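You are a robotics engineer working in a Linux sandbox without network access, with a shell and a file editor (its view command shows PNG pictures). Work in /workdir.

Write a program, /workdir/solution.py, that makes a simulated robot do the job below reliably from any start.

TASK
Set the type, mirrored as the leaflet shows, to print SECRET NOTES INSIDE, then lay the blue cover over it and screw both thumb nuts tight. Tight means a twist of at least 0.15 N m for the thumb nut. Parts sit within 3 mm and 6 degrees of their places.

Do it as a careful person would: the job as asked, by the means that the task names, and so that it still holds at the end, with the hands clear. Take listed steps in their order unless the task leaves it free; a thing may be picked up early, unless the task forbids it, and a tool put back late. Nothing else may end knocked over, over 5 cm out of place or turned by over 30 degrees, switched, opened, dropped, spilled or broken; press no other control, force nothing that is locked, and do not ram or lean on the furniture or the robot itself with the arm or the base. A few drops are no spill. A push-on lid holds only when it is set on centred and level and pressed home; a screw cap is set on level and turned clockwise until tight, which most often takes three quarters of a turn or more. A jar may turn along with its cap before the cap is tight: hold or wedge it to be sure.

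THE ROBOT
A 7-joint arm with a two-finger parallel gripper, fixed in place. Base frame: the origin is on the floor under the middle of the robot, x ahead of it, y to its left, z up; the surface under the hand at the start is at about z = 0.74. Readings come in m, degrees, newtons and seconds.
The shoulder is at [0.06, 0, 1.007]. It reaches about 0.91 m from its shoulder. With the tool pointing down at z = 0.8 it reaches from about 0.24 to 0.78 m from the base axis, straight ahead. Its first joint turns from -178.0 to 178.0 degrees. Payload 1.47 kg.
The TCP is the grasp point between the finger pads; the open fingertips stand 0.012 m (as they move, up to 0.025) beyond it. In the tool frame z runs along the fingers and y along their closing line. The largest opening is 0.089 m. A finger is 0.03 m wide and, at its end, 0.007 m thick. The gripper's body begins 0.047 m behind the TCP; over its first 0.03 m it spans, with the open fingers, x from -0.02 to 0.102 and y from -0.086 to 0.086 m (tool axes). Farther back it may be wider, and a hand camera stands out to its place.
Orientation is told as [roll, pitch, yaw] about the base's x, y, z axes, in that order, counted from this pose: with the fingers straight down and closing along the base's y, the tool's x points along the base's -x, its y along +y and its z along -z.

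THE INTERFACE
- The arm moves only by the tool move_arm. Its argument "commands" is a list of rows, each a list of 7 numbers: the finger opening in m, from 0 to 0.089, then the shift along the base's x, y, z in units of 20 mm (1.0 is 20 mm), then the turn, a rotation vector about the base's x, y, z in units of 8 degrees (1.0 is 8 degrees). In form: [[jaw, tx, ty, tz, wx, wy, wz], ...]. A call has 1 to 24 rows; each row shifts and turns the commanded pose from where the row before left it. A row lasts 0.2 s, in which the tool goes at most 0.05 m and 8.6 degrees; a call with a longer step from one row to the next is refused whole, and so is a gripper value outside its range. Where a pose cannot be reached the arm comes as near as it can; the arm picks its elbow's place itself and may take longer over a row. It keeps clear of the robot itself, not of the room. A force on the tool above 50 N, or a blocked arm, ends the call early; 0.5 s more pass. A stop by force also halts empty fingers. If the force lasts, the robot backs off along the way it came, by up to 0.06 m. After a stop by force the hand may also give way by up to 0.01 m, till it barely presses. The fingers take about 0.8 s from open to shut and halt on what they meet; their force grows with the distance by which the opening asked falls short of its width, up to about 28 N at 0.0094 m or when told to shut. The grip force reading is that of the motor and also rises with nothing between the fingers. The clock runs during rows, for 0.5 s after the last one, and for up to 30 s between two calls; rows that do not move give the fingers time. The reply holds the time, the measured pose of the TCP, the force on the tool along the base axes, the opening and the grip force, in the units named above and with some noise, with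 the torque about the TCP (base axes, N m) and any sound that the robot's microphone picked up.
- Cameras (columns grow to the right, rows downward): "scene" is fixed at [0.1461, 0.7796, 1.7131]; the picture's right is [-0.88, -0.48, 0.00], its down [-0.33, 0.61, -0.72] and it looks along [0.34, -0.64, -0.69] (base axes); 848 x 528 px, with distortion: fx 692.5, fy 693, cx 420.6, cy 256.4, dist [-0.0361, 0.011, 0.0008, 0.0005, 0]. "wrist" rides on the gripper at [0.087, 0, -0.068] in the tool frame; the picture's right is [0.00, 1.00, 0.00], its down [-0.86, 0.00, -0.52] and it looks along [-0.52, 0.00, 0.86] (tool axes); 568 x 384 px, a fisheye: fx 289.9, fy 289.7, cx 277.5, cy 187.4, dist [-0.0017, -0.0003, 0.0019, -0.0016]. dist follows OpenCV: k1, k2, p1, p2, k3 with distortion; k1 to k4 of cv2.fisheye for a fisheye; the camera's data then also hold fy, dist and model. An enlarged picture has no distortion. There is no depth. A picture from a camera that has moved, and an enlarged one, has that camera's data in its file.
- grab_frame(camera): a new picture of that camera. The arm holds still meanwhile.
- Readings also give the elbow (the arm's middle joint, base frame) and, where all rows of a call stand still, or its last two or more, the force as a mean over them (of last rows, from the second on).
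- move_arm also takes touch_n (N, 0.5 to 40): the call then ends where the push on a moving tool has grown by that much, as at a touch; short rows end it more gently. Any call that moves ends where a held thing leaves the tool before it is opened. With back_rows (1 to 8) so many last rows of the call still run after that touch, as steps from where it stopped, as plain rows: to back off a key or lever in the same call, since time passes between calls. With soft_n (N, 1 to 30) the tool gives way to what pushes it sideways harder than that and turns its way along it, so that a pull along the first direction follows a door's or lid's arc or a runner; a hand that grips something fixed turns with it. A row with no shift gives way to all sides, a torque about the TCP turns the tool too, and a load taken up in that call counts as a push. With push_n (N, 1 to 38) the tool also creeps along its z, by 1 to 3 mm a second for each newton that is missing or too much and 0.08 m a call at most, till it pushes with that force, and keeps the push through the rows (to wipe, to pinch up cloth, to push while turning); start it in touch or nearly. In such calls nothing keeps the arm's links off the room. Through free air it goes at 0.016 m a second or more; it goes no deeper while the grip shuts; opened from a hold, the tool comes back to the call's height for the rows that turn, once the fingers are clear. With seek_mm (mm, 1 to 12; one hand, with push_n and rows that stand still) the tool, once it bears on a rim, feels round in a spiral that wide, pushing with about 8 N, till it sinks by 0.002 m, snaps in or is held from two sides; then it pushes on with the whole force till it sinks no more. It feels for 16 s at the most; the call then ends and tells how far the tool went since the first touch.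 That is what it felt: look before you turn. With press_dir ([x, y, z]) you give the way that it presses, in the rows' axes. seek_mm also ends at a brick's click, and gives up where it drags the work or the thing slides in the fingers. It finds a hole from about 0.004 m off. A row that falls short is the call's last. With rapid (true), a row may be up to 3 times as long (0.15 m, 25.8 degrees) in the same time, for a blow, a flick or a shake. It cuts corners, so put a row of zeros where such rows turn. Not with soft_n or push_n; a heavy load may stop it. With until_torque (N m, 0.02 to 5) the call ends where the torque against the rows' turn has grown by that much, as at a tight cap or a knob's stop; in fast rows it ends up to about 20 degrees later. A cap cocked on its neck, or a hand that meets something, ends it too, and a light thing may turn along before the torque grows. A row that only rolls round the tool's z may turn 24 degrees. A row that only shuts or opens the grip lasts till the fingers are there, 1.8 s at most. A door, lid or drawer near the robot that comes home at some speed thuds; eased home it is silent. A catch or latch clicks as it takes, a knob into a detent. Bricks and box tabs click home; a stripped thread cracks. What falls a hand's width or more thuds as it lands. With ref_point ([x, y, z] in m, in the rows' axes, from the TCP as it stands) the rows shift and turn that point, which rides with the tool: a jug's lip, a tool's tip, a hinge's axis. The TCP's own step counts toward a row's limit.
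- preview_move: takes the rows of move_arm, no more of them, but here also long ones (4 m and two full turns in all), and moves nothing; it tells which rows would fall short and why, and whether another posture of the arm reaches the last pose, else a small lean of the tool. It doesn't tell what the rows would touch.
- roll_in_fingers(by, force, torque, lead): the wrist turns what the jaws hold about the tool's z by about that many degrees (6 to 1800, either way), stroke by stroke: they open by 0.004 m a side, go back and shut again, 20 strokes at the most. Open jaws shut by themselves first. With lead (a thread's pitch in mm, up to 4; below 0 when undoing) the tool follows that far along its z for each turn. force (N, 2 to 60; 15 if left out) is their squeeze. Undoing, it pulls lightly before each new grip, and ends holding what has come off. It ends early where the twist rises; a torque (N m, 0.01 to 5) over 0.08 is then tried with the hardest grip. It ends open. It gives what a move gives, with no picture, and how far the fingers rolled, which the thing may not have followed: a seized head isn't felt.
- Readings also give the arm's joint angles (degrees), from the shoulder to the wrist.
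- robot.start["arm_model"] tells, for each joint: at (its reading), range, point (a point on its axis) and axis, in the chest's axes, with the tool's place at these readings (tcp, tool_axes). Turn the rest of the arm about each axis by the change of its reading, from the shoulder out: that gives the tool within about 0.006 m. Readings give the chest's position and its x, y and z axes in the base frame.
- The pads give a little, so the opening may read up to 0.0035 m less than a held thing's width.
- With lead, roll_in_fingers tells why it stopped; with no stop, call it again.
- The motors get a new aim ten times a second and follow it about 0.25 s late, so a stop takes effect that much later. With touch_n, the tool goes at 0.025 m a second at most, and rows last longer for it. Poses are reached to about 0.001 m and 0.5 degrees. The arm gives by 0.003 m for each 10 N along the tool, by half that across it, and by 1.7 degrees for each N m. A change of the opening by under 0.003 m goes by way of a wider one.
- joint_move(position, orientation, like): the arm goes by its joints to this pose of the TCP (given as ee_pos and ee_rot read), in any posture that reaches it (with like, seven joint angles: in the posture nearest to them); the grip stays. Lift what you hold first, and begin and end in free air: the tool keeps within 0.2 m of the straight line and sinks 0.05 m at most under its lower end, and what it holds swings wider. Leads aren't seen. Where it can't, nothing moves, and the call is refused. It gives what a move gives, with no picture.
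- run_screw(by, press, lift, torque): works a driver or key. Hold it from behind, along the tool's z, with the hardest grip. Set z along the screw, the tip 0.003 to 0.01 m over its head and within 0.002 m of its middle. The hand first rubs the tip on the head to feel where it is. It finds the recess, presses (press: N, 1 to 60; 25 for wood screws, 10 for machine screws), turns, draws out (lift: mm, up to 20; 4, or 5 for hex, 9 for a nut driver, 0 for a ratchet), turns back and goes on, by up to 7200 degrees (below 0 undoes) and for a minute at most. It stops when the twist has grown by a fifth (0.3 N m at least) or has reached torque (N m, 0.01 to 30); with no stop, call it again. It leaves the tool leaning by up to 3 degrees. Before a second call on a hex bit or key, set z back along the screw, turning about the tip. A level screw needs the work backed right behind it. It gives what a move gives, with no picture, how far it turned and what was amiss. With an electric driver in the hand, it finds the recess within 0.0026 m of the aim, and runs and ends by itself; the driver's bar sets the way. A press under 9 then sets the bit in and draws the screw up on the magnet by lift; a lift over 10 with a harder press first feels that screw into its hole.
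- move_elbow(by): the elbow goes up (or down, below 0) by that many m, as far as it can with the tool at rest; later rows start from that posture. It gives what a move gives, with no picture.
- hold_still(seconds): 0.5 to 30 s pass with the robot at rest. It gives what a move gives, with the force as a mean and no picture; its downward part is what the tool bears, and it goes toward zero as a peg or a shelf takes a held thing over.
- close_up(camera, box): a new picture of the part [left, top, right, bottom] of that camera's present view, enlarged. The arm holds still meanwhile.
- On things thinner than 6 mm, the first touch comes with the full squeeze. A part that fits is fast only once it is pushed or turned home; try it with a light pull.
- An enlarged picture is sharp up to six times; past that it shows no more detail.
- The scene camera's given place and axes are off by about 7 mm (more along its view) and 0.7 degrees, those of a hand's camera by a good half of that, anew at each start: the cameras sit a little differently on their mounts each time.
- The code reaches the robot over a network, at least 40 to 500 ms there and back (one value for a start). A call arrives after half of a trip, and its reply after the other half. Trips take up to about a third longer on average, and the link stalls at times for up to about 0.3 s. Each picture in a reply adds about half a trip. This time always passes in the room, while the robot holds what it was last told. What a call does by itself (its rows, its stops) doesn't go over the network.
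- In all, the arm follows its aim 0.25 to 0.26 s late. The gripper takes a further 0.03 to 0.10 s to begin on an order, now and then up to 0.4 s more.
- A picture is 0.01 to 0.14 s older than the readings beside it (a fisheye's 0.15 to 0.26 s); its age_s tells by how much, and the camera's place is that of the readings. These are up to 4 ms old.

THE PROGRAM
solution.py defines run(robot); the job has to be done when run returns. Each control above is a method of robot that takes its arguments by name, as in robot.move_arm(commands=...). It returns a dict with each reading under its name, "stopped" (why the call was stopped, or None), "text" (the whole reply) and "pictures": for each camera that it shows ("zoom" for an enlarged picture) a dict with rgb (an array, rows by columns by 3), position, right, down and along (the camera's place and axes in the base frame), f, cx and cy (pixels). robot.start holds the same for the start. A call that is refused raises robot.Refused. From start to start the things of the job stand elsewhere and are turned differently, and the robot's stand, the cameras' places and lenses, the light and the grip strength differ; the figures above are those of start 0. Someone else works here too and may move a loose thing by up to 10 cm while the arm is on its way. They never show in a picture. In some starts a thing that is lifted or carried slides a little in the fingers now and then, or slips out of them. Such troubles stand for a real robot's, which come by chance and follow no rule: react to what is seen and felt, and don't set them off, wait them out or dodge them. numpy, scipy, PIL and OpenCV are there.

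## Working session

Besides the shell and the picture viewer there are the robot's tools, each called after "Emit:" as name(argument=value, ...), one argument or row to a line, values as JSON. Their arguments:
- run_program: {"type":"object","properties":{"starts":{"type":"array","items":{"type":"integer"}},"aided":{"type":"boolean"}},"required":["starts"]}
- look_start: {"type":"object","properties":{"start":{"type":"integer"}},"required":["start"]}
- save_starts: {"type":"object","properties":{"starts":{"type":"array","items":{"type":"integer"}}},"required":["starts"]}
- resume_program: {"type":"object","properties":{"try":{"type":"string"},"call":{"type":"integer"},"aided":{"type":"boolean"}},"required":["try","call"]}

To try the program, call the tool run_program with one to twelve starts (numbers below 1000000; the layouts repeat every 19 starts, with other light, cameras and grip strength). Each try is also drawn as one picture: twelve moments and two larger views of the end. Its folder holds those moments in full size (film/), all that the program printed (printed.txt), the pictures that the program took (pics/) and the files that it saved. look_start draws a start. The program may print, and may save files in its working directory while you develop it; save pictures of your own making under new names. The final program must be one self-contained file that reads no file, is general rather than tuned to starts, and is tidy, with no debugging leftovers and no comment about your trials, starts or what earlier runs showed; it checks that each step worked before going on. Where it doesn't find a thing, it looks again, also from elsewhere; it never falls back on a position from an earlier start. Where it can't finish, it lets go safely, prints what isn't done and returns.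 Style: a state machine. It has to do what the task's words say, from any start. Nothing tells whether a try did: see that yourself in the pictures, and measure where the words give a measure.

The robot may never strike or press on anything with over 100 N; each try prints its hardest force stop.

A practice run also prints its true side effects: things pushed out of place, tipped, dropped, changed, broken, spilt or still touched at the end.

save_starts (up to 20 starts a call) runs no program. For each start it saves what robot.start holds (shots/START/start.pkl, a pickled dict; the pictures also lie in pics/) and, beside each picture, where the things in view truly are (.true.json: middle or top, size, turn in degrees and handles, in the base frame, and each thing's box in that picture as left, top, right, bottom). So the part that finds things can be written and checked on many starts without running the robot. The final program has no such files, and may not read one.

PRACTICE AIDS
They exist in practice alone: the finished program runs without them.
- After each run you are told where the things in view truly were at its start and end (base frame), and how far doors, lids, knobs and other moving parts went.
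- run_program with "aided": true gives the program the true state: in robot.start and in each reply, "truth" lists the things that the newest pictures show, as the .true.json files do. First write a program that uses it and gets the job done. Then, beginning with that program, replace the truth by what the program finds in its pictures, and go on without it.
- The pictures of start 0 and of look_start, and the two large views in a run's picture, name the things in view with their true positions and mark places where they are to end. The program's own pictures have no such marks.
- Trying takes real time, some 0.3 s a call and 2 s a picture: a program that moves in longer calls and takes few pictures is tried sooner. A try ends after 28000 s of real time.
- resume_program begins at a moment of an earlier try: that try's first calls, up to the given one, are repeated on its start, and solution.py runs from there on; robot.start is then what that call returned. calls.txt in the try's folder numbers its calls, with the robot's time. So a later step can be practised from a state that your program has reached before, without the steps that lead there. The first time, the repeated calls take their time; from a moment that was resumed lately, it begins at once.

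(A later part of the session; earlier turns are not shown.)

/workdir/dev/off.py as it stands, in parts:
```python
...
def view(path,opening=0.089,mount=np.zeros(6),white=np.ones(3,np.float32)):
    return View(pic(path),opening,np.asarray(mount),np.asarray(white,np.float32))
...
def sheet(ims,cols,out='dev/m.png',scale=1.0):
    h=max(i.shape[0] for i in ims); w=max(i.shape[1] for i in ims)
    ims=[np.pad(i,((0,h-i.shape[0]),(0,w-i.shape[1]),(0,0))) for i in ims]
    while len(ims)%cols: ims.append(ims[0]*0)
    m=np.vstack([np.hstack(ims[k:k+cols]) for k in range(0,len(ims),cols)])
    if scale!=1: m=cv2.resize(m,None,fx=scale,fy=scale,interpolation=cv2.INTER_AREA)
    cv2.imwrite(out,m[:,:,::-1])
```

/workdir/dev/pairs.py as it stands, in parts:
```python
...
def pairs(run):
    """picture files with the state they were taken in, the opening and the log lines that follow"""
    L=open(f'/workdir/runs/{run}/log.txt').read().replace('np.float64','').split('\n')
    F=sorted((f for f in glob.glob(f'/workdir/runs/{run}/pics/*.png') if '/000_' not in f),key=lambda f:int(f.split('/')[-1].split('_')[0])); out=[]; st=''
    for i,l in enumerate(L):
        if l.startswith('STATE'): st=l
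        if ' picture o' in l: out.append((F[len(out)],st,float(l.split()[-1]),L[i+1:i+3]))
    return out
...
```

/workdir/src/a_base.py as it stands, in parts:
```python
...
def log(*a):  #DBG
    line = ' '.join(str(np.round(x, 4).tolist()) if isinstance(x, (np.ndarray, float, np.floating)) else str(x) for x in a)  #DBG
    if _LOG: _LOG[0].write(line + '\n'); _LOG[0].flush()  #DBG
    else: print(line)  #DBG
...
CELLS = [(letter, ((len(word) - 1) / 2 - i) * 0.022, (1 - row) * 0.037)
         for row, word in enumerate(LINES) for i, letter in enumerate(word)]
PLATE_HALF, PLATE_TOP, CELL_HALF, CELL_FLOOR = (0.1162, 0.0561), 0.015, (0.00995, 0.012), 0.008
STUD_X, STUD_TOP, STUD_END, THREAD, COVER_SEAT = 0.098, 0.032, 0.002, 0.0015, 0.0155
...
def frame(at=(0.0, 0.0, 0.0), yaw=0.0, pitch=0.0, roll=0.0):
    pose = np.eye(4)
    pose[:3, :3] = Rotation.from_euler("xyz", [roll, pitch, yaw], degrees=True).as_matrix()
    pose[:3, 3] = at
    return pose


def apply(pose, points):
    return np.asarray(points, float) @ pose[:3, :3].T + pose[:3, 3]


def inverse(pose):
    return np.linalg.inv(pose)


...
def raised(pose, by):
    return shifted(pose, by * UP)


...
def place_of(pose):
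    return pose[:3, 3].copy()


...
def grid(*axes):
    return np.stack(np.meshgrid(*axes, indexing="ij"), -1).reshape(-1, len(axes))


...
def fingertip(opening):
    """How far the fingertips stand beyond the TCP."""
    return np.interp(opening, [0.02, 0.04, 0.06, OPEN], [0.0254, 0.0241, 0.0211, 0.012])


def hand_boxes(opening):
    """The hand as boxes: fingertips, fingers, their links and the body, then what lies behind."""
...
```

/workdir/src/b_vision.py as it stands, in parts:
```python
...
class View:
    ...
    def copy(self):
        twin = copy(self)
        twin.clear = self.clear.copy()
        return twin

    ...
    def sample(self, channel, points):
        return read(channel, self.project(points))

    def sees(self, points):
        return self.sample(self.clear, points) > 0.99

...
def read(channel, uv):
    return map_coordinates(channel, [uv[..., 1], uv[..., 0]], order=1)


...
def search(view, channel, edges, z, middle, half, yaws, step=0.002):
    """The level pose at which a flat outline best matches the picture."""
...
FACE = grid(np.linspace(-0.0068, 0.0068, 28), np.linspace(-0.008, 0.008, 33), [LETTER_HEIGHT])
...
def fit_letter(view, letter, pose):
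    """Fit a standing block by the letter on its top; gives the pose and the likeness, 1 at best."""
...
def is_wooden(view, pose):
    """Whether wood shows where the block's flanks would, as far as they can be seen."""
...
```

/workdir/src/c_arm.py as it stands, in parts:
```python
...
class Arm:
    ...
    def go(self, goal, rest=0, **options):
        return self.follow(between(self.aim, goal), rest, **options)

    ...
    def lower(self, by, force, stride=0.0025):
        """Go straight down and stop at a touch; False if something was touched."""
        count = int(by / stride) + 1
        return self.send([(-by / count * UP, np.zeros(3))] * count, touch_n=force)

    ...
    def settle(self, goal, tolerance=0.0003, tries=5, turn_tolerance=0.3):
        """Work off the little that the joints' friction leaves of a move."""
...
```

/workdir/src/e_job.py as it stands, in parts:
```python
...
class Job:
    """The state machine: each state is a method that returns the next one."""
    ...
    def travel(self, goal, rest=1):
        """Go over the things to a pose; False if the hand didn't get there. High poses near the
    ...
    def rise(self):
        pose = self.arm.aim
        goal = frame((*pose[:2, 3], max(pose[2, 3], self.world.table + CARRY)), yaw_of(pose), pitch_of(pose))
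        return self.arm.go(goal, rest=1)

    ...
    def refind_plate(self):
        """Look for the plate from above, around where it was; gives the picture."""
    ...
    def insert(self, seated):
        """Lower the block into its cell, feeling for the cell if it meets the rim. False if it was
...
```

View /workdir/dev/m.png

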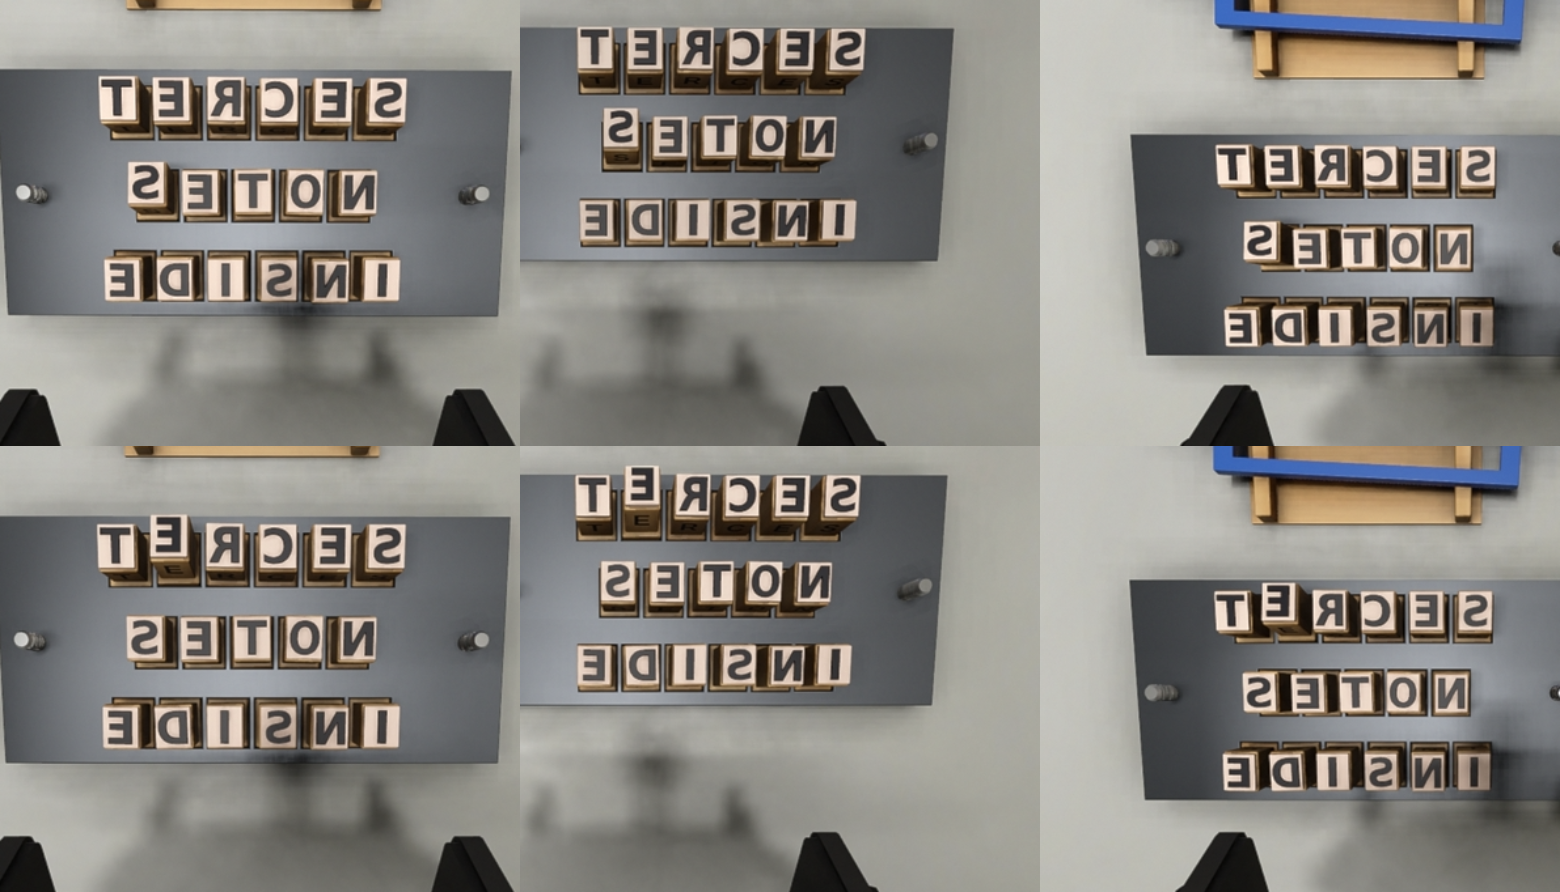

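```bash
cd /workdir; python3 - <<'E'
import re
L=open('runs/030_start28/log.txt').read().replace('np.float64','').split('\n')
def short(l): return re.sub(r' q \[.*?\]','',l)[:200]
idx=[i for i,l in enumerate(L) if l.startswith('STATE set_block')]
k=[i for i,l in enumerate(L) if l.startswith('STATE check_type')][0]
pre=[i for i in idx if i<k]
for a in pre[-4:]:
    b=next(i for i in range(a+1,len(L)) if L[i].startswith(('STATE choose','STATE set_block')))
    print('\n'.join(short(l) for l in L[a:b])); print()
a=next(i for i,l in enumerate(L) if l.startswith('STATE take 1073'))
print('\n'.join(short(l) for l in L[a-2:a+10])); print()
a=next(i for i,l in enumerate(L) if l.startswith('STATE set_block 1149'))
print('\n'.join(short(l) for l in L[a:a+22])); print()
E
```

```text
STATE set_block 861 ('I', [0.5066, 0.2883, 0.7404], 76)
   #378 t 655.3 [0.4862, 0.0003, 0.8348] [0.0, 0.3, -120.1] e [0.3, -0.7, -0.6] F [-0.7, 0.9, 0.0] Tz -0.01 w 0.019
   #379 t 656.6 [0.4831, -0.0511, 0.8359] [0.0, 0.6, -90.2] e [0.6, -0.5, 0.6] F [0.0, 0.0, -0.7] Tz -0.02 w 0.0188
   #380 t 659.0 [0.4819, -0.051, 0.8055] [0.0, 0.6, -90.4] e [-0.6, -0.4, 0.2] F [1.1, 0.5, 0.3] Tz -0.05 w 0.0188
   #381 picture off [0.0, 0.3, 0.2] opening 0.0188
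held [-1.81, -0.41, -4.24] [0.638, 0.644, 0.374]
plate [519.174, -70.5919] -90.3466 share 1.0
   #382 t 663.4 [0.483, -0.0586, 0.7975] [0.2, 4.1, -90.3] e [0.0, 0.0, 0.0] F [1.0, 1.5, 0.5] Tz 0.01 w 0.0188 stopped in row 3: the force on the tool changed by as much as was asked; the commanded p
insert [0.4253, 0.7482, 11.052]
   #383 t 664.4 [0.4829, -0.0586, 0.7976] [0.1, 4.1, -90.3] e [-0.1, 0.0, -0.0] F [-0.2, 0.8, 1.1] Tz 0.01 w 0.0188
   #384 t 666.4 [0.4832, -0.0589, 0.8084] [0.1, 4.0, -90.3] e [0.2, -0.3, -1.2] F [0.3, 0.8, 0.0] Tz 0.0 w 0.0188

STATE set_block 883 ('I', [0.5066, 0.2883, 0.7404], 76)
   #385 t 667.5 [0.4821, -0.0541, 0.8098] [0.1, 4.0, -90.3] e [-0.5, 0.5, 0.6] F [0.1, 0.2, 0.4] Tz -0.01 w 0.0188
   #386 picture off [-0.1, -0.2, 0.0] opening 0.0188
held [2.66, -0.23, -1.62] [0.837, 0.635, 0.389]
plate [519.0595, -70.6938] -90.3286 share 1.0
   #387 t 671.7 [0.4814, -0.0555, 0.7992] [-0.2, 1.6, -90.3] e [-0.9, -0.4, -0.0] F [0.0, -0.1, -0.8] Tz -0.01 w 0.0188
   #388 t 672.6 [0.4827, -0.0552, 0.8001] [-0.2, 1.6, -90.3] e [-0.2, -0.3, 0.9] F [-0.7, 0.1, 1.3] Tz -0.01 w 0.0188
   #389 t 673.6 [0.4818, -0.0545, 0.7989] [0.2, 1.3, -90.3] e [-0.9, 0.4, 0.2] F [0.3, -0.4, -0.2] Tz 0.02 w 0.0188
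   #390 t 674.6 [0.4832, -0.0549, 0.7991] [0.2, 1.7, -90.3] e [0.2, 0.3, 0.2] F [0.6, -0.2, -0.7] Tz -0.03 w 0.0188
   #391 t 675.5 [0.4814, -0.0554, 0.8001] [0.2, 1.7, -90.3] e [-1.1, -0.0, 1.1] F [-0.6, 0.4, 0.5] Tz 0.0 w 0.0188
   #392 t 676.5 [0.483, -0.0551, 0.7989] [-0.3, 2.0, -90.3] e [-0.1, 0.1, 0.5] F [0.3, 0.1, 0.4] Tz -0.02 w 0.0188
aim error [0.6534, 0.0298, -0.3199]
   #393 t 677.7 [0.4833, -0.0554, 0.7965] [-0.3, 2.0, -90.3] e [0.0, 0.0, 0.0] F [-0.3, -0.2, 1.0] Tz 0.02 w 0.0188 stopped in row 3: the force on the tool changed by as much as was asked; the command
insert [0.9534, -0.2702, 6.2801]
   #394 t 679.4 [0.4833, -0.0554, 0.7965] [-0.2, 2.0, -90.3] e [0.0, 0.0, 0.0] F [-1.0, 0.9, 1.5] Tz -0.01 w 0.0188 stopped in row 6: the force on the tool changed by as much as was asked; the command
press [0.9534, -0.2702, 6.2801]
   #395 t 682.1 [0.483, -0.0551, 0.7897] [-0.5, 1.3, -90.1] e [0.0, 0.0, 0.0] F [0.1, 0.1, 0.5] Tz -0.01 w 0.0188 the tool went since the first touch: [-0.0003, 0.0002, -0.0067] stopped in row 3: it s
seek [0.6534, 0.0298, -0.5199]
   #396 t 683.0 [0.483, -0.0551, 0.7896] [-0.5, 1.3, -90.1] e [0.0, 0.0, -0.1] F [-0.1, 0.5, 0.2] Tz 0.01 w 0.025
   #397 t 684.2 [0.4825, -0.0552, 0.8345] [0.2, 1.5, -90.1] e [-0.5, -0.1, -0.9] F [-0.2, 0.7, 0.5] Tz -0.03 w 0.025
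STATE check_block 908 ('I', [0.4824, -0.0597, 0.7484], -90)
   #398 picture off [0.1, 0.1, -0.0] opening 0.025
in cell I [-1.1809, 0.1909] -0.0923 0.9055
plate [519.3874, -70.8518] -90.35 share 1.0

STATE set_block 921 ('D', [0.6683, 0.0804, 0.7404], 105)
   #406 t 702.8 [0.4821, -0.03, 0.8346] [0.2, 0.1, -90.5] e [-0.5, -1.5, -0.9] F [-0.2, 0.0, -0.4] Tz -0.01 w 0.0186
   #407 t 705.1 [0.4824, -0.0295, 0.8048] [0.1, 0.1, -90.2] e [-0.2, -1.0, -0.7] F [-0.1, 1.4, 0.1] Tz 0.02 w 0.0186
   #408 picture off [0.2, -0.1, -0.1] opening 0.0186
held [0.33, -0.09, -1.07] [0.772, 0.655, 0.39]
plate [519.3025, -70.919] -90.3001 share 1.0
   #409 t 709.2 [0.4822, -0.0346, 0.7952] [0.2, 1.2, -90.3] e [-0.4, -0.5, -0.4] F [-0.9, -0.2, -0.4] Tz -0.04 w 0.0186
   #410 t 710.1 [0.4821, -0.0348, 0.795] [0.2, 1.2, -90.3] e [-0.7, -1.1, -0.9] F [-0.1, -0.2, 0.1] Tz -0.04 w 0.0186
   #411 t 711.1 [0.483, -0.0339, 0.7948] [-0.5, 1.0, -90.3] e [-0.1, -0.6, -1.4] F [-0.2, 0.1, -0.4] Tz 0.02 w 0.0186
   #412 t 712.1 [0.4813, -0.0344, 0.7958] [0.2, 1.2, -90.3] e [-1.5, -1.0, -0.9] F [0.3, 0.4, 0.1] Tz -0.02 w 0.0186
   #413 t 713.0 [0.4825, -0.0339, 0.7957] [0.2, 1.2, -90.3] e [-1.1, -0.7, -0.9] F [0.3, 0.5, -0.2] Tz 0.04 w 0.0186
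aim error [-0.0774, 0.1609, 0.085]
   #414 t 714.7 [0.4829, -0.0339, 0.7866] [0.0, 1.3, -90.2] e [0.0, 0.0, 0.0] F [-0.8, 0.5, 0.3] Tz 0.0 w 0.0186 stopped in row 6: the force on the tool changed by as much as was asked; the commanded 
insert [0.3226, 0.1609, -0.015]
   #415 t 715.7 [0.4834, -0.0344, 0.7867] [0.0, 1.3, -90.2] e [0.5, -0.5, 0.1] F [-0.6, 0.1, -0.2] Tz 0.01 w 0.0249
   #416 t 716.9 [0.4831, -0.0343, 0.8362] [0.0, 1.3, -90.2] e [0.2, -0.4, 0.8] F [0.6, 0.4, -0.4] Tz -0.03 w 0.0249
STATE check_block 942 ('D', [0.4828, -0.0374, 0.7484], -90)
   #417 picture off [-0.3, -0.0, -0.3] opening 0.0249
in cell D [-0.3326, -0.5099] -1.5236 0.9546
plate [518.8867, -71.6077] -90.3574 share 0.6364

STATE set_block 965 ('E', [0.4047, -0.0596, 0.7404], -100)
   #434 t 750.9 [0.4843, -0.0081, 0.8339] [0.1, 0.5, -90.3] e [2.0, -1.3, -1.8] F [0.5, 1.0, 0.0] Tz -0.03 w 0.0187
   #435 t 753.2 [0.4833, -0.0073, 0.8045] [0.1, 0.5, -90.4] e [1.0, -0.5, -1.2] F [-0.3, 1.1, -0.8] Tz -0.01 w 0.0187
   #436 picture off [-0.0, 0.1, -0.2] opening 0.0187
held [0.44, -0.09, -2.11] [0.683, 0.688, 0.371]
plate [518.7257, -70.9226] -90.3838 share 0.9444
   #437 t 757.0 [0.4834, -0.0127, 0.795] [0.0, 2.0, -90.4] e [1.2, -0.7, -0.9] F [-0.2, -0.3, 0.3] Tz 0.0 w 0.0187
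   #438 t 758.0 [0.4823, -0.012, 0.7958] [0.0, 2.0, -90.4] e [0.8, -0.4, -0.6] F [0.1, -0.5, -0.6] Tz 0.01 w 0.0187
aim error [0.0877, 0.0147, -0.1031]
   #439 t 759.7 [0.4822, -0.0116, 0.7869] [0.0, 2.0, -90.4] e [0.0, 0.0, 0.0] F [-0.2, 0.2, 1.3] Tz 0.01 w 0.0187 stopped in row 6: the force on the tool changed by as much as was asked; the commanded
insert [-0.0123, 0.4147, -0.0031]
   #440 t 760.7 [0.4822, -0.0116, 0.7869] [0.0, 2.0, -90.4] e [0.0, 0.0, 0.0] F [0.5, -0.2, -0.6] Tz 0.0 w 0.025
   #441 t 761.9 [0.4827, -0.0125, 0.836] [0.1, 2.0, -90.4] e [0.5, -0.9, 0.6] F [0.2, -0.6, 0.3] Tz 0.01 w 0.025
STATE check_block 980 ('E', [0.4821, -0.0153, 0.7484], -90)
   #442 picture off [0.1, -0.0, 0.1] opening 0.025
in cell E [-0.4666, 0.3129] -0.0858 0.9385
plate [519.1256, -70.8866] -90.3133 share 0.7714

   #466 t 822.3 [0.4177, -0.1128, 0.8614] [-0.1, 25.0, -179.9] e [0.0, 0.0, 0.0] F [0.2, 0.5, 0.2] Tz -0.01 w 0.0884 out of reach, approached as far as the arm can: row 1
   #467 t 825.9 [0.5218, -0.0201, 0.8587] [0.4, 0.1, 90.0] e [-0.7, 0.5, -0.1] F [0.3, -0.8, -0.5] Tz -0.02 w 0.0276
STATE take 1073 ('stray block', [0.5192, -0.0278, 0.7503], 90)
grasp [0.5225, -0.0206, 0.7938] 89.9026 -0.0 True -2 0.0209 0.0279
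   #468 t 829.1 [0.5231, -0.0198, 0.7974] [0.4, 0.2, 90.0] e [0.6, 0.8, 1.6] F [-0.2, -0.1, 0.0] Tz 0.0 w 0.0276
   #469 t 830.0 [0.5231, -0.0204, 0.7966] [-0.3, -0.3, 89.9] e [1.0, 0.7, 2.9] F [-1.0, 0.6, 4.2] Tz 0.03 w 0.0276
   #470 t 831.0 [0.523, -0.0204, 0.7964] [-0.4, 0.1, 90.0] e [1.3, 0.8, 4.4] F [0.0, 0.8, 4.1] Tz 0.05 w 0.0276
   #471 t 832.0 [0.5233, -0.0205, 0.7966] [0.0, 0.0, 90.1] e [1.9, 0.9, 6.2] F [-2.3, 0.9, 7.9] Tz 0.02 w 0.0272
   #472 t 833.1 [0.5237, -0.0209, 0.7968] [-0.1, -0.2, 90.0] e [2.3, 0.5, 6.4] F [-2.3, 0.4, 6.5] Tz -0.01 w 0.0199
STATE park 1082 ('stray block', [0.5192, -0.0278, 0.7503], 90)
parking [0.3996, -0.0282, 0.7843] 179.7842 -2.0 0.6419
   #473 t 836.9 [0.3998, -0.0276, 0.8519] [-0.2, -2.1, 174.6] e [0.2, 0.7, 2.6] F [0.4, 0.7, -0.5] Tz 0.0 w 0.019

STATE set_block 1149 ('S', [0.4056, -0.044, 0.7404], -97)
   #499 t 881.1 [0.4058, -0.0401, 0.7782] [0.0, 0.1, -97.4] e [0.0, 0.0, 0.0] F [-1.2, -0.3, -0.1] Tz -0.04 w 0.0194 out of reach, approached as far as the arm can: row 1
   #500 t 882.8 [0.5209, -0.0176, 0.8352] [0.0, 0.4, -90.5] e [1.5, -0.8, -0.0] F [0.4, -0.2, -0.2] Tz -0.01 w 0.0189
   #501 t 885.1 [0.5202, -0.0173, 0.805] [0.0, 0.4, -90.5] e [0.8, -0.5, -0.2] F [-0.8, 0.1, -0.5] Tz 0.0 w 0.0189
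   #502 picture off [-0.1, 0.2, 0.1] opening 0.0189
held [0.04, -0.05, -1.44] [0.731, 0.665, 0.375]
plate [518.8777, -70.7545] -90.3896 share 0.8182
   #503 t 888.7 [0.5197, -0.0234, 0.7955] [0.0, 1.6, -90.6] e [0.4, 0.2, 0.3] F [0.3, 0.0, -0.6] Tz -0.01 w 0.0189
   #504 t 889.7 [0.5197, -0.0233, 0.7955] [0.0, 1.5, -90.5] e [0.7, 0.4, 0.4] F [-0.2, -0.2, 0.8] Tz -0.01 w 0.0189
   #505 t 890.6 [0.5191, -0.0239, 0.7956] [0.0, 1.5, -90.5] e [0.3, -0.1, 0.7] F [0.1, -0.2, 0.7] Tz -0.01 w 0.0189
   #506 t 891.6 [0.519, -0.024, 0.7945] [0.0, 1.5, -90.5] e [0.1, -0.4, -0.2] F [-0.4, -0.2, -0.2] Tz 0.03 w 0.0189
   #507 t 892.6 [0.519, -0.024, 0.7945] [0.0, 1.5, -90.5] e [-0.1, -0.7, -0.7] F [0.4, -0.4, -0.5] Tz 0.01 w 0.0189
   #508 t 893.5 [0.5195, -0.0231, 0.7955] [0.0, 1.5, -90.5] e [0.2, -0.0, -0.1] F [-0.2, 0.1, 0.3] Tz -0.02 w 0.0189
aim error [0.2063, 0.4594, 0.2501]
   #509 t 895.4 [0.5196, -0.023, 0.7863] [0.0, 1.5, -90.5] e [0.0, 0.0, 0.0] F [-0.2, 0.7, 0.6] Tz -0.01 w 0.0189 stopped in row 6: the force on the tool changed by as much as was asked; the commanded
insert [0.3063, 0.5594, 0.0501]
   #510 t 896.8 [0.5196, -0.023, 0.7863] [0.0, 1.5, -90.5] e [0.0, 0.0, 0.0] F [-0.1, -0.5, -1.5] Tz 0.03 w 0.0249
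   #511 t 897.9 [0.519, -0.0232, 0.8346] [0.0, 1.5, -90.5] e [-0.6, -0.2, -0.8] F [-0.2, 0.0, 0.4] Tz -0.02 w 0.0249
STATE check_block 1177 ('S', [0.5195, -0.0262, 0.7484], -90)
   #512 picture off [-0.1, -0.1, -0.0] opening 0.0249
in cell S [-0.6656, -0.3313] 0.3403 0.9333
plate [518.7227, -70.7022] -90.3398 share 0.9487
```

```bash
cd /workdir; cat > dev/t68.py <<'E'
import sys,re; sys.path.insert(0,'dev')
from off import *; from pairs import *
run='030_start28'; mm,wh=cal(run)
A=pairs(run)
ims=[]
for st,k in (('fetch',3),('fetch',5),('survey',0)):
    p=[p for p in A if st in p[1]][k]
    v=view(p[0],p[2],mm,wh); print(p[2])
    for X in (-0.015,-0.008):
        ys,zs=np.arange(-0.045,0.045,0.00018),np.arange(-0.035,0.03,0.00018)
        if st=='survey': ys=ys+0.04
        pts=apply(v.hand,grid([X],ys,zs))
        im=np.stack([v.sample(v.picture['rgb'][...,c].astype(np.float32),pts).reshape(len(ys),len(zs)).T[::-1] for c in range(3)],-1)
        im=(255*(im/255.)**0.5).astype(np.uint8).copy()
        f=lambda y,z:(int((y-ys[0])/0.00018),int((zs[-1]-z)/0.00018))
        for b in hand_boxes(p[2])[:4]: cv2.rectangle(im,f(b[0][1],b[0][2]),f(b[1][1],b[1][2]),(255,0,0),1)
        ims.append(im)
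sheet([ims[i] for i in (0,2,4,1,3,5)],3)
E
python3 dev/t68.py
```

```text
0.0328
0.0327
0.0889
```

View /workdir/dev/m.png

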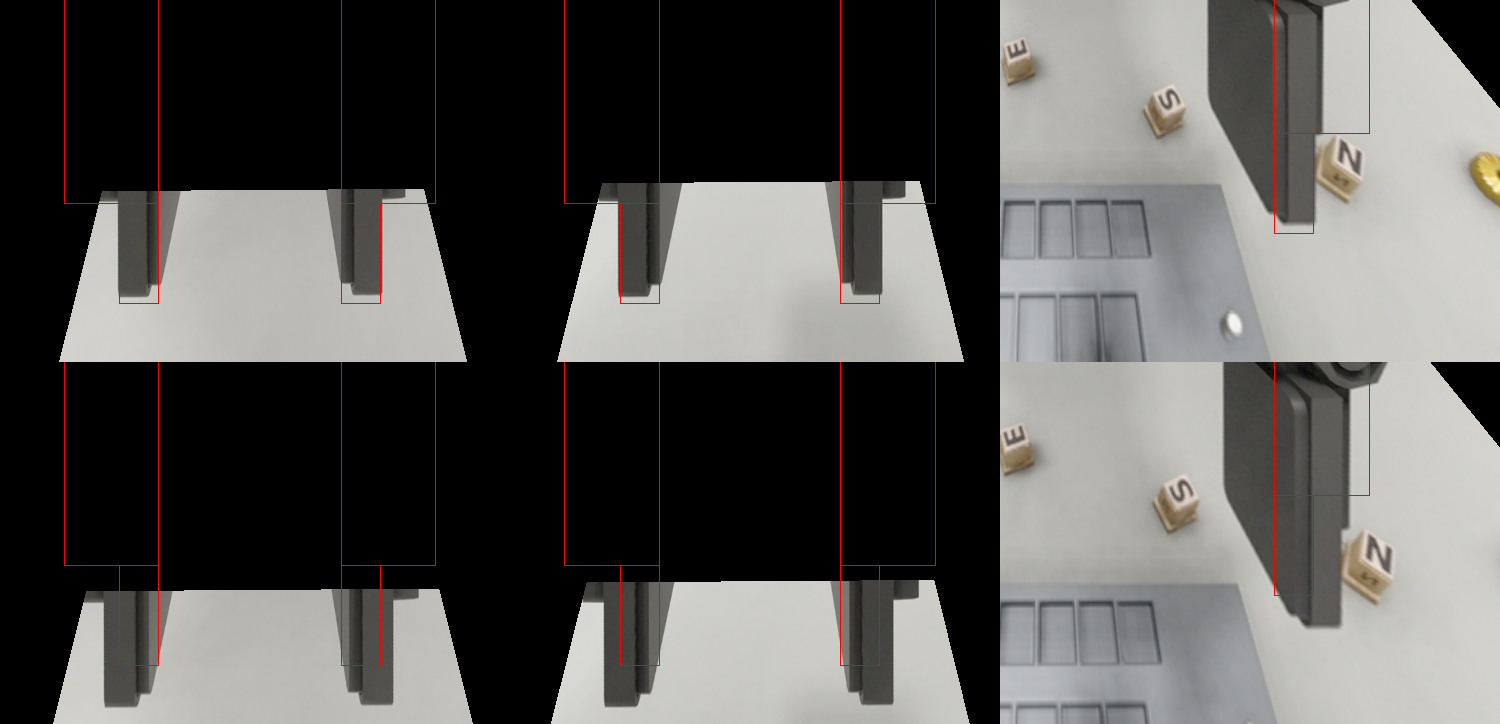

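```bash
cd /workdir; cat > dev/t69.py <<'E'
import sys,re; sys.path.insert(0,'dev')
from off import *; from pairs import *
run='030_start28'; mm,wh=cal(run)
A=pairs(run)
plate=frame((0.519,-0.0706,0.7404),-90.35)
cell=plate@frame((*CELLS[10][1:],CELL_FLOOR))
ims=[]
P=[p for p in A if ('set_block' in p[1] or 'check_block' in p[1]) and 740<int(p[1].split()[2])<985]
for p in P:
    v=view(p[0],p[2],mm,wh)
    ok=v.sees(apply(cell,FACE[::7])).all()
    if ok:
        pose,l=fit_letter(v,'S',cell); print(p[1][:30],(apply(inverse(cell),place_of(pose))*1000).round(1),round(l,2))
    else: print(p[1][:30],'-')
    ims.append(cv2.resize(v.picture['rgb'],(380,380)))
sheet(ims[-8:],4)
E
python3 dev/t69.py
```

```text
STATE check_block 757 ('I', [0 -
STATE set_block 769 ('N', [0.4 [-0.1  0.1  0. ] 0.98
STATE check_block 794 ('N', [0 [0.  0.5 0. ] 0.98
STATE set_block 826 ('S', [0.4 [-0.3  0.1  0. ] 0.97
STATE check_block 847 ('S', [0 [ 0.2 -0.   0. ] 0.98
STATE set_block 861 ('I', [0.5 [-0.5 -0.2  0. ] 0.95
STATE set_block 883 ('I', [0.5 [-0.4 -0.3  0. ] 0.96
STATE check_block 908 ('I', [0 [-0.3  0.   0. ] 0.97
STATE set_block 921 ('D', [0.6 -
STATE check_block 942 ('D', [0 [ 2.  -1.7  0. ] 0.31
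STATE set_block 965 ('E', [0.4 -
STATE check_block 980 ('E', [0 -
```

View /workdir/dev/m.png

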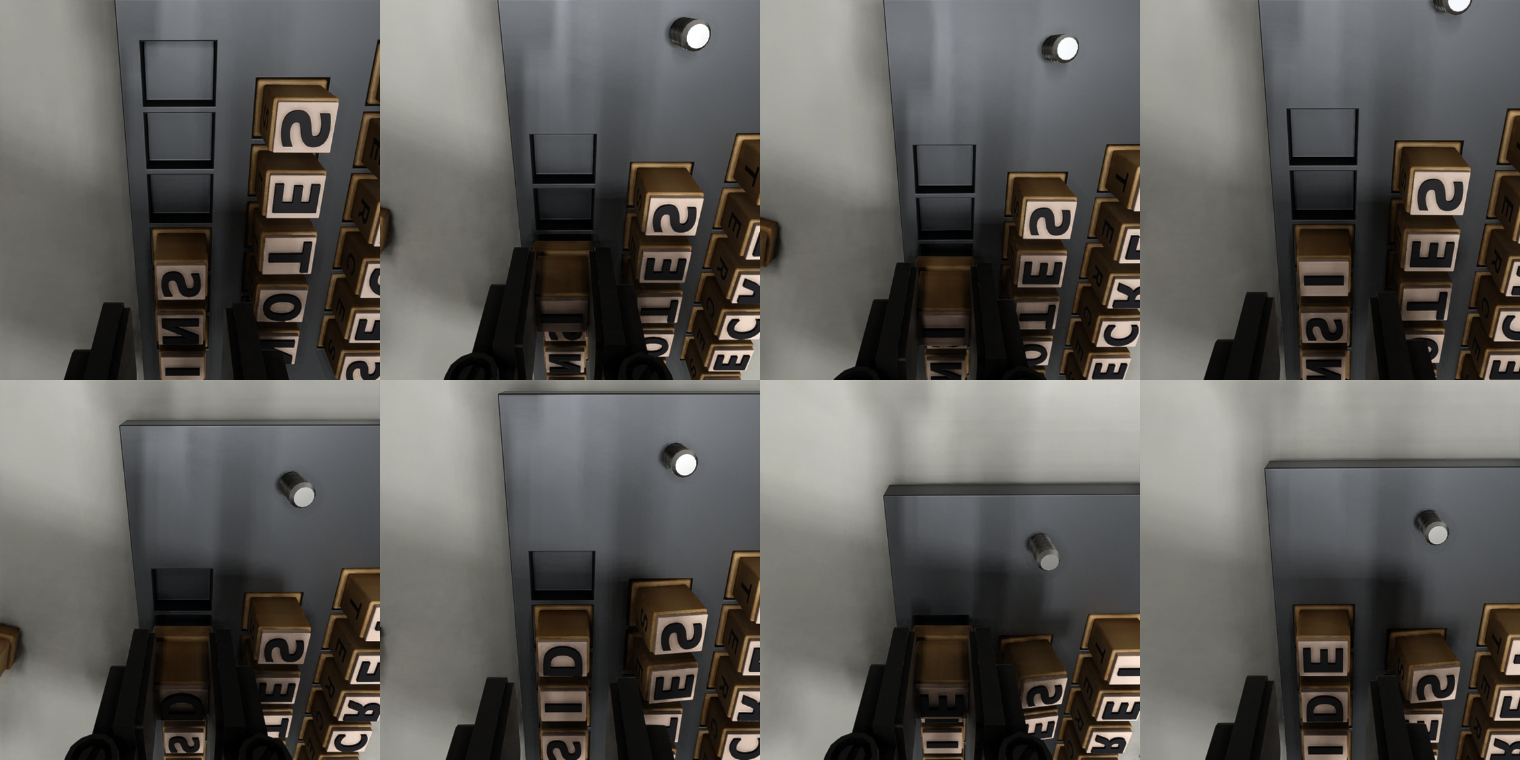

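```bash
cd /workdir; cat dev/build.sh; cat dev/notype.py | head -30; cat > dev/x8.py <<'E'

def probe(self):
    arm, world = self.arm, self.world
    stud = world.stud(1)
    for jaw in (0.025,):
        arm.jaw = jaw
        self.travel(stud @ frame((0, 0, 0.11)), rest=2)
        for along in (0.0, 0.008, 0.013):
            for d in (0.005, 0.008, 0.010, 0.012, 0.014, 0.016, 0.018, 0.020):
                # the stud's axis lies d + 3 mm outside the inner face of the finger
                top = stud @ frame((along, arm.width / 2 + d + 0.003, STUD_TOP + fingertip(jaw) + 0.002))
                arm.go(top, rest=1)
                arm.settle(top, 0.0003, 3)
                free = arm.lower(0.018, 1.5, 0.001)
                p = apply(inverse(stud), place_of(arm.pose))
                log("PROBE", along, d, free, "x", p[0] * 1000, "d", (p[1] - arm.width / 2 - 0.003) * 1000, "h", (STUD_TOP + fingertip(jaw) - p[2]) * 1000)
                arm.go(raised(top, 0.002))
    self.rise()
    self.refind_plate()

Job.survey = probe
E
sh dev/build.sh dev/x8.py
```

```text
#!/bin/bash
cd /workdir; cat src/[a-z]_*.py $1 > solution.py; python3 -m py_compile solution.py && echo built

# dev: skip the type, then measure the nuts' torque curves
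def _notype():
    Job.next_cell=lambda self:None
    def check_type(self):
        self.world.type={i:None for i in range(17)}; return self.choose
    Job.check_type=check_type
    Job.read_type=lambda self,view:None
    Job.track_type=lambda self,view:not self.world.covered
    Job.missing=lambda self:Counter(["nut"]*(2-len(self.world.tight))+["cover"]*(not self.world.covered))-Counter(t.kind for t in self.world.things)
    orig=Job.finish
    def finish(self):
        arm,w=self.arm,self.world
        def sweep(name,step,count):
            out=[]
            for k in range(count):
                arm.send([(np.zeros(3),step*arm.aim[:3,2])]+[STILL]*2); T=[arm.reply['ft_torque'][2]]
                for _ in range(4): T.append(arm.robot.hold_still(seconds=0.5)['ft_torque'][2])
                out.append(f"{twist_of(arm.pose)-250:.0f}:{np.mean(T):.2f}")
            log("UNDO",name,' '.join(out))
        for side,tight in ((1,[]),(-1,[1])):
            w.tight=tight; arm.jaw=NUT_OPENING
            self.travel(self.nut_hand(NUT_GRIP+0.03,250)); self.straddle(250); arm.grip(0.0)
            if side<0: sweep('on',-2.0,8)
            sweep('back',3.0,22); sweep('again',-3.0,28)
            arm.grip(NUT_OPENING); self.rise()
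        w.tight=[1,-1]
        return orig(self)
    Job.finish=finish
_notype()
built
```

Emit:
run_program(
  starts=[28],
)

```text
start 28: the program ran to its end; ended at 262 s after 167 calls; force stops 0; side effects: none; picture: runs/031_start28/film.png
truly, at the start (base frame, m): type block middle [0.44, 0.144, 0.756], turned -179.0 degrees; type block middle [0.564, -0.304, 0.756], turned -111.0 degrees; type block middle [0.339, 0.032, 0.756], turned 28.0 degrees; type block middle [0.592, -0.373, 0.756], turned -173.0 degrees; type block middle [0.391, -0.054, 0.756], turned -20.0 degrees; type block middle [0.418, 0.093, 0.756], turned 60.0 degrees; type block middle [0.416, 0.034, 0.756], turned 53.0 degrees; type block middle [0.733, -0.275, 0.756], turned 25.0 degrees; type block middle [0.638, 0.303, 0.756], turned -173.0 degrees; type block middle [0.452, 0.265, 0.756], turned -42.0 degrees; type block middle [0.424, -0.162, 0.756], turned -21.0 degrees; type block middle [0.541, 0.11, 0.756], turned -58.0 degrees; type block middle [0.456, -0.267, 0.756], turned -52.0 degrees; type block middle [0.66, 0.256, 0.756], turned 139.0 degrees; type block middle [0.507, 0.289, 0.756], turned 76.0 degrees; type block middle [0.669, 0.081, 0.756], turned 105.0 degrees
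truly, at the end (base frame, m): type block middle [0.44, 0.144, 0.756], turned -179.0 degrees; type block middle [0.564, -0.304, 0.756], turned -111.0 degrees; type block middle [0.339, 0.032, 0.756], turned 28.0 degrees; type block middle [0.592, -0.373, 0.756], turned -173.0 degrees; type block middle [0.391, -0.054, 0.756], turned -20.0 degrees; type block middle [0.418, 0.093, 0.756], turned 60.0 degrees; type block middle [0.416, 0.034, 0.756], turned 53.0 degrees; type block middle [0.733, -0.275, 0.756], turned 25.0 degrees; type block middle [0.638, 0.303, 0.756], turned -173.0 degrees; type block middle [0.452, 0.265, 0.756], turned -42.0 degrees; type block middle [0.424, -0.162, 0.756], turned -21.0 degrees; type block middle [0.541, 0.11, 0.756], turned -58.0 degrees; type block middle [0.456, -0.267, 0.756], turned -52.0 degrees; type block middle [0.66, 0.256, 0.756], turned 139.0 degrees; type block middle [0.507, 0.289, 0.756], turned 76.0 degrees; type block middle [0.669, 0.081, 0.756], turned 105.0 degrees
```

```bash
cd /workdir; sh dev/build.sh; grep "PROBE\|^plate \|^calib" runs/031_start28/log.txt | cut -c1-200
```

```text
built
plate found [0.516, -0.062, 0.74] -90.0 0.6733999848365784
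calibration [2.8, -1.95, -0.41, 0.5, -2.5, -4.89, 8.1, 3.12, 0.21, -0.39] [0.91, 0.99, 0.94, 0.74, 0.85, 1.0, 0.95] [np.int64(206), np.int64(219), np.int64(206), np.int64(160), np.int64(196), np.int64
PROBE 0.0 0.005 False x -0.7997 d 4.2447 h 0.3939
PROBE 0.0 0.008 False x 0.8704 d 8.7561 h 2.7939
PROBE 0.0 0.01 False x -0.5391 d 9.8466 h 8.1939
PROBE 0.0 0.012 False x 0.3534 d 10.9526 h 8.0939
PROBE 0.0 0.014 False x -0.4662 d 13.8471 h 8.1939
PROBE 0.0 0.016 True x 0.0188 d 16.0505 h 15.2939
PROBE 0.0 0.018 True x 0.8079 d 17.6559 h 14.7939
PROBE 0.0 0.02 True x -0.2076 d 19.949 h 15.6939
PROBE 0.008 0.005 False x 8.3899 d 5.607 h 0.3939
PROBE 0.008 0.008 False x 8.8681 d 9.1104 h 8.9939
PROBE 0.008 0.01 False x 8.5634 d 9.7083 h 9.2939
PROBE 0.008 0.012 False x 7.3471 d 12.1001 h 8.7939
PROBE 0.008 0.014 False x 8.1363 d 13.7055 h 10.3939
PROBE 0.008 0.016 True x 8.12 d 16.1054 h 15.9939
PROBE 0.008 0.018 True x 7.6125 d 17.202 h 14.7939
PROBE 0.008 0.02 True x 9.2989 d 19.2135 h 14.0939
PROBE 0.013 0.005 False x 12.8932 d 5.3376 h 0.3939
PROBE 0.013 0.008 False x 12.2755 d 8.1835 h 4.1939
PROBE 0.013 0.01 True x 13.2606 d 10.2402 h 15.8939
PROBE 0.013 0.012 True x 13.0518 d 11.5388 h 15.8939
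PROBE 0.013 0.014 True x 12.9321 d 14.4381 h 15.0939
PROBE 0.013 0.016 True x 13.4199 d 16.2414 h 14.3939
PROBE 0.013 0.018 True x 12.8056 d 18.3373 h 14.6939
PROBE 0.013 0.02 True x 12.7914 d 20.4372 h 14.3939
plate [518.328, -69.9064] -90.5953 share 1.0
```

```bash
cd /workdir; cat > dev/t70.py <<'E'
import sys,re; sys.path.insert(0,'dev')
from off import *; from pairs import *
run='030_start28'; mm,wh=cal(run)
A=pairs(run)
P=[p for p in A if 'fetch' in p[1] and int(p[1].split()[2])>1330]
ims=[]
for p in P[:2]+P[-10:-8]+P[-2:]:
    v=view(p[0],p[2],mm,wh); m=re.search(r"\('(.+)', (\[.*\]), (\S+)\)",p[1]); pose=frame(eval(m.group(2)),float(m.group(3)))
    f,l=fit_letter(v,m.group(1),pose); print(p[1],round(l,3),is_wooden(v,f),v.sees(apply(f,FACE[::5])).all(),p[3][0][:100])
    ims.append(cv2.resize(v.picture['rgb'],(400,400)))
sheet(ims,3)
E
python3 dev/t70.py
```

```text
STATE fetch 1337 ('E', [0.4058, -0.042, 0.7404], -7) 0.885 True True seen [('R', 0.4277, -0.0453, (-8.0), 0.934), ('T', 0.3837, -0.0397, (-6.3), 0.984)]
STATE fetch 1386 ('E', [0.4057, -0.0425, 0.7404], -7) 0.875 True True seen [('R', 0.4275, -0.046, (-8.1), 0.928), ('T', 0.3835, -0.0403, (-6.3), 0.985)]
STATE fetch 2083 ('E', [0.4056, -0.0426, 0.7404], -7) 0.879 True True seen [('T', 0.3834, -0.0394, (-6.2), 0.981), ('R', 0.4276, -0.045, (-8.1), 0.926)]
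STATE fetch 2128 ('E', [0.4054, -0.0428, 0.7404], -7) 0.891 True True seen [('R', 0.4279, -0.0453, (-8.1), 0.935), ('T', 0.3839, -0.0396, (-6.4), 0.984), ('E', 0.4061, -0
STATE fetch 2408 ('E', [0.4055, -0.1207, 0.7404], -109) 0.967 False True seen [('T', 0.4128, -0.0997, (-108.7), 0.971)]
STATE fetch 2446 ('E', [0.4054, -0.1207, 0.7404], -109) 0.971 False True seen [('T', 0.4126, -0.0995, (-108.6), 0.974)]
```

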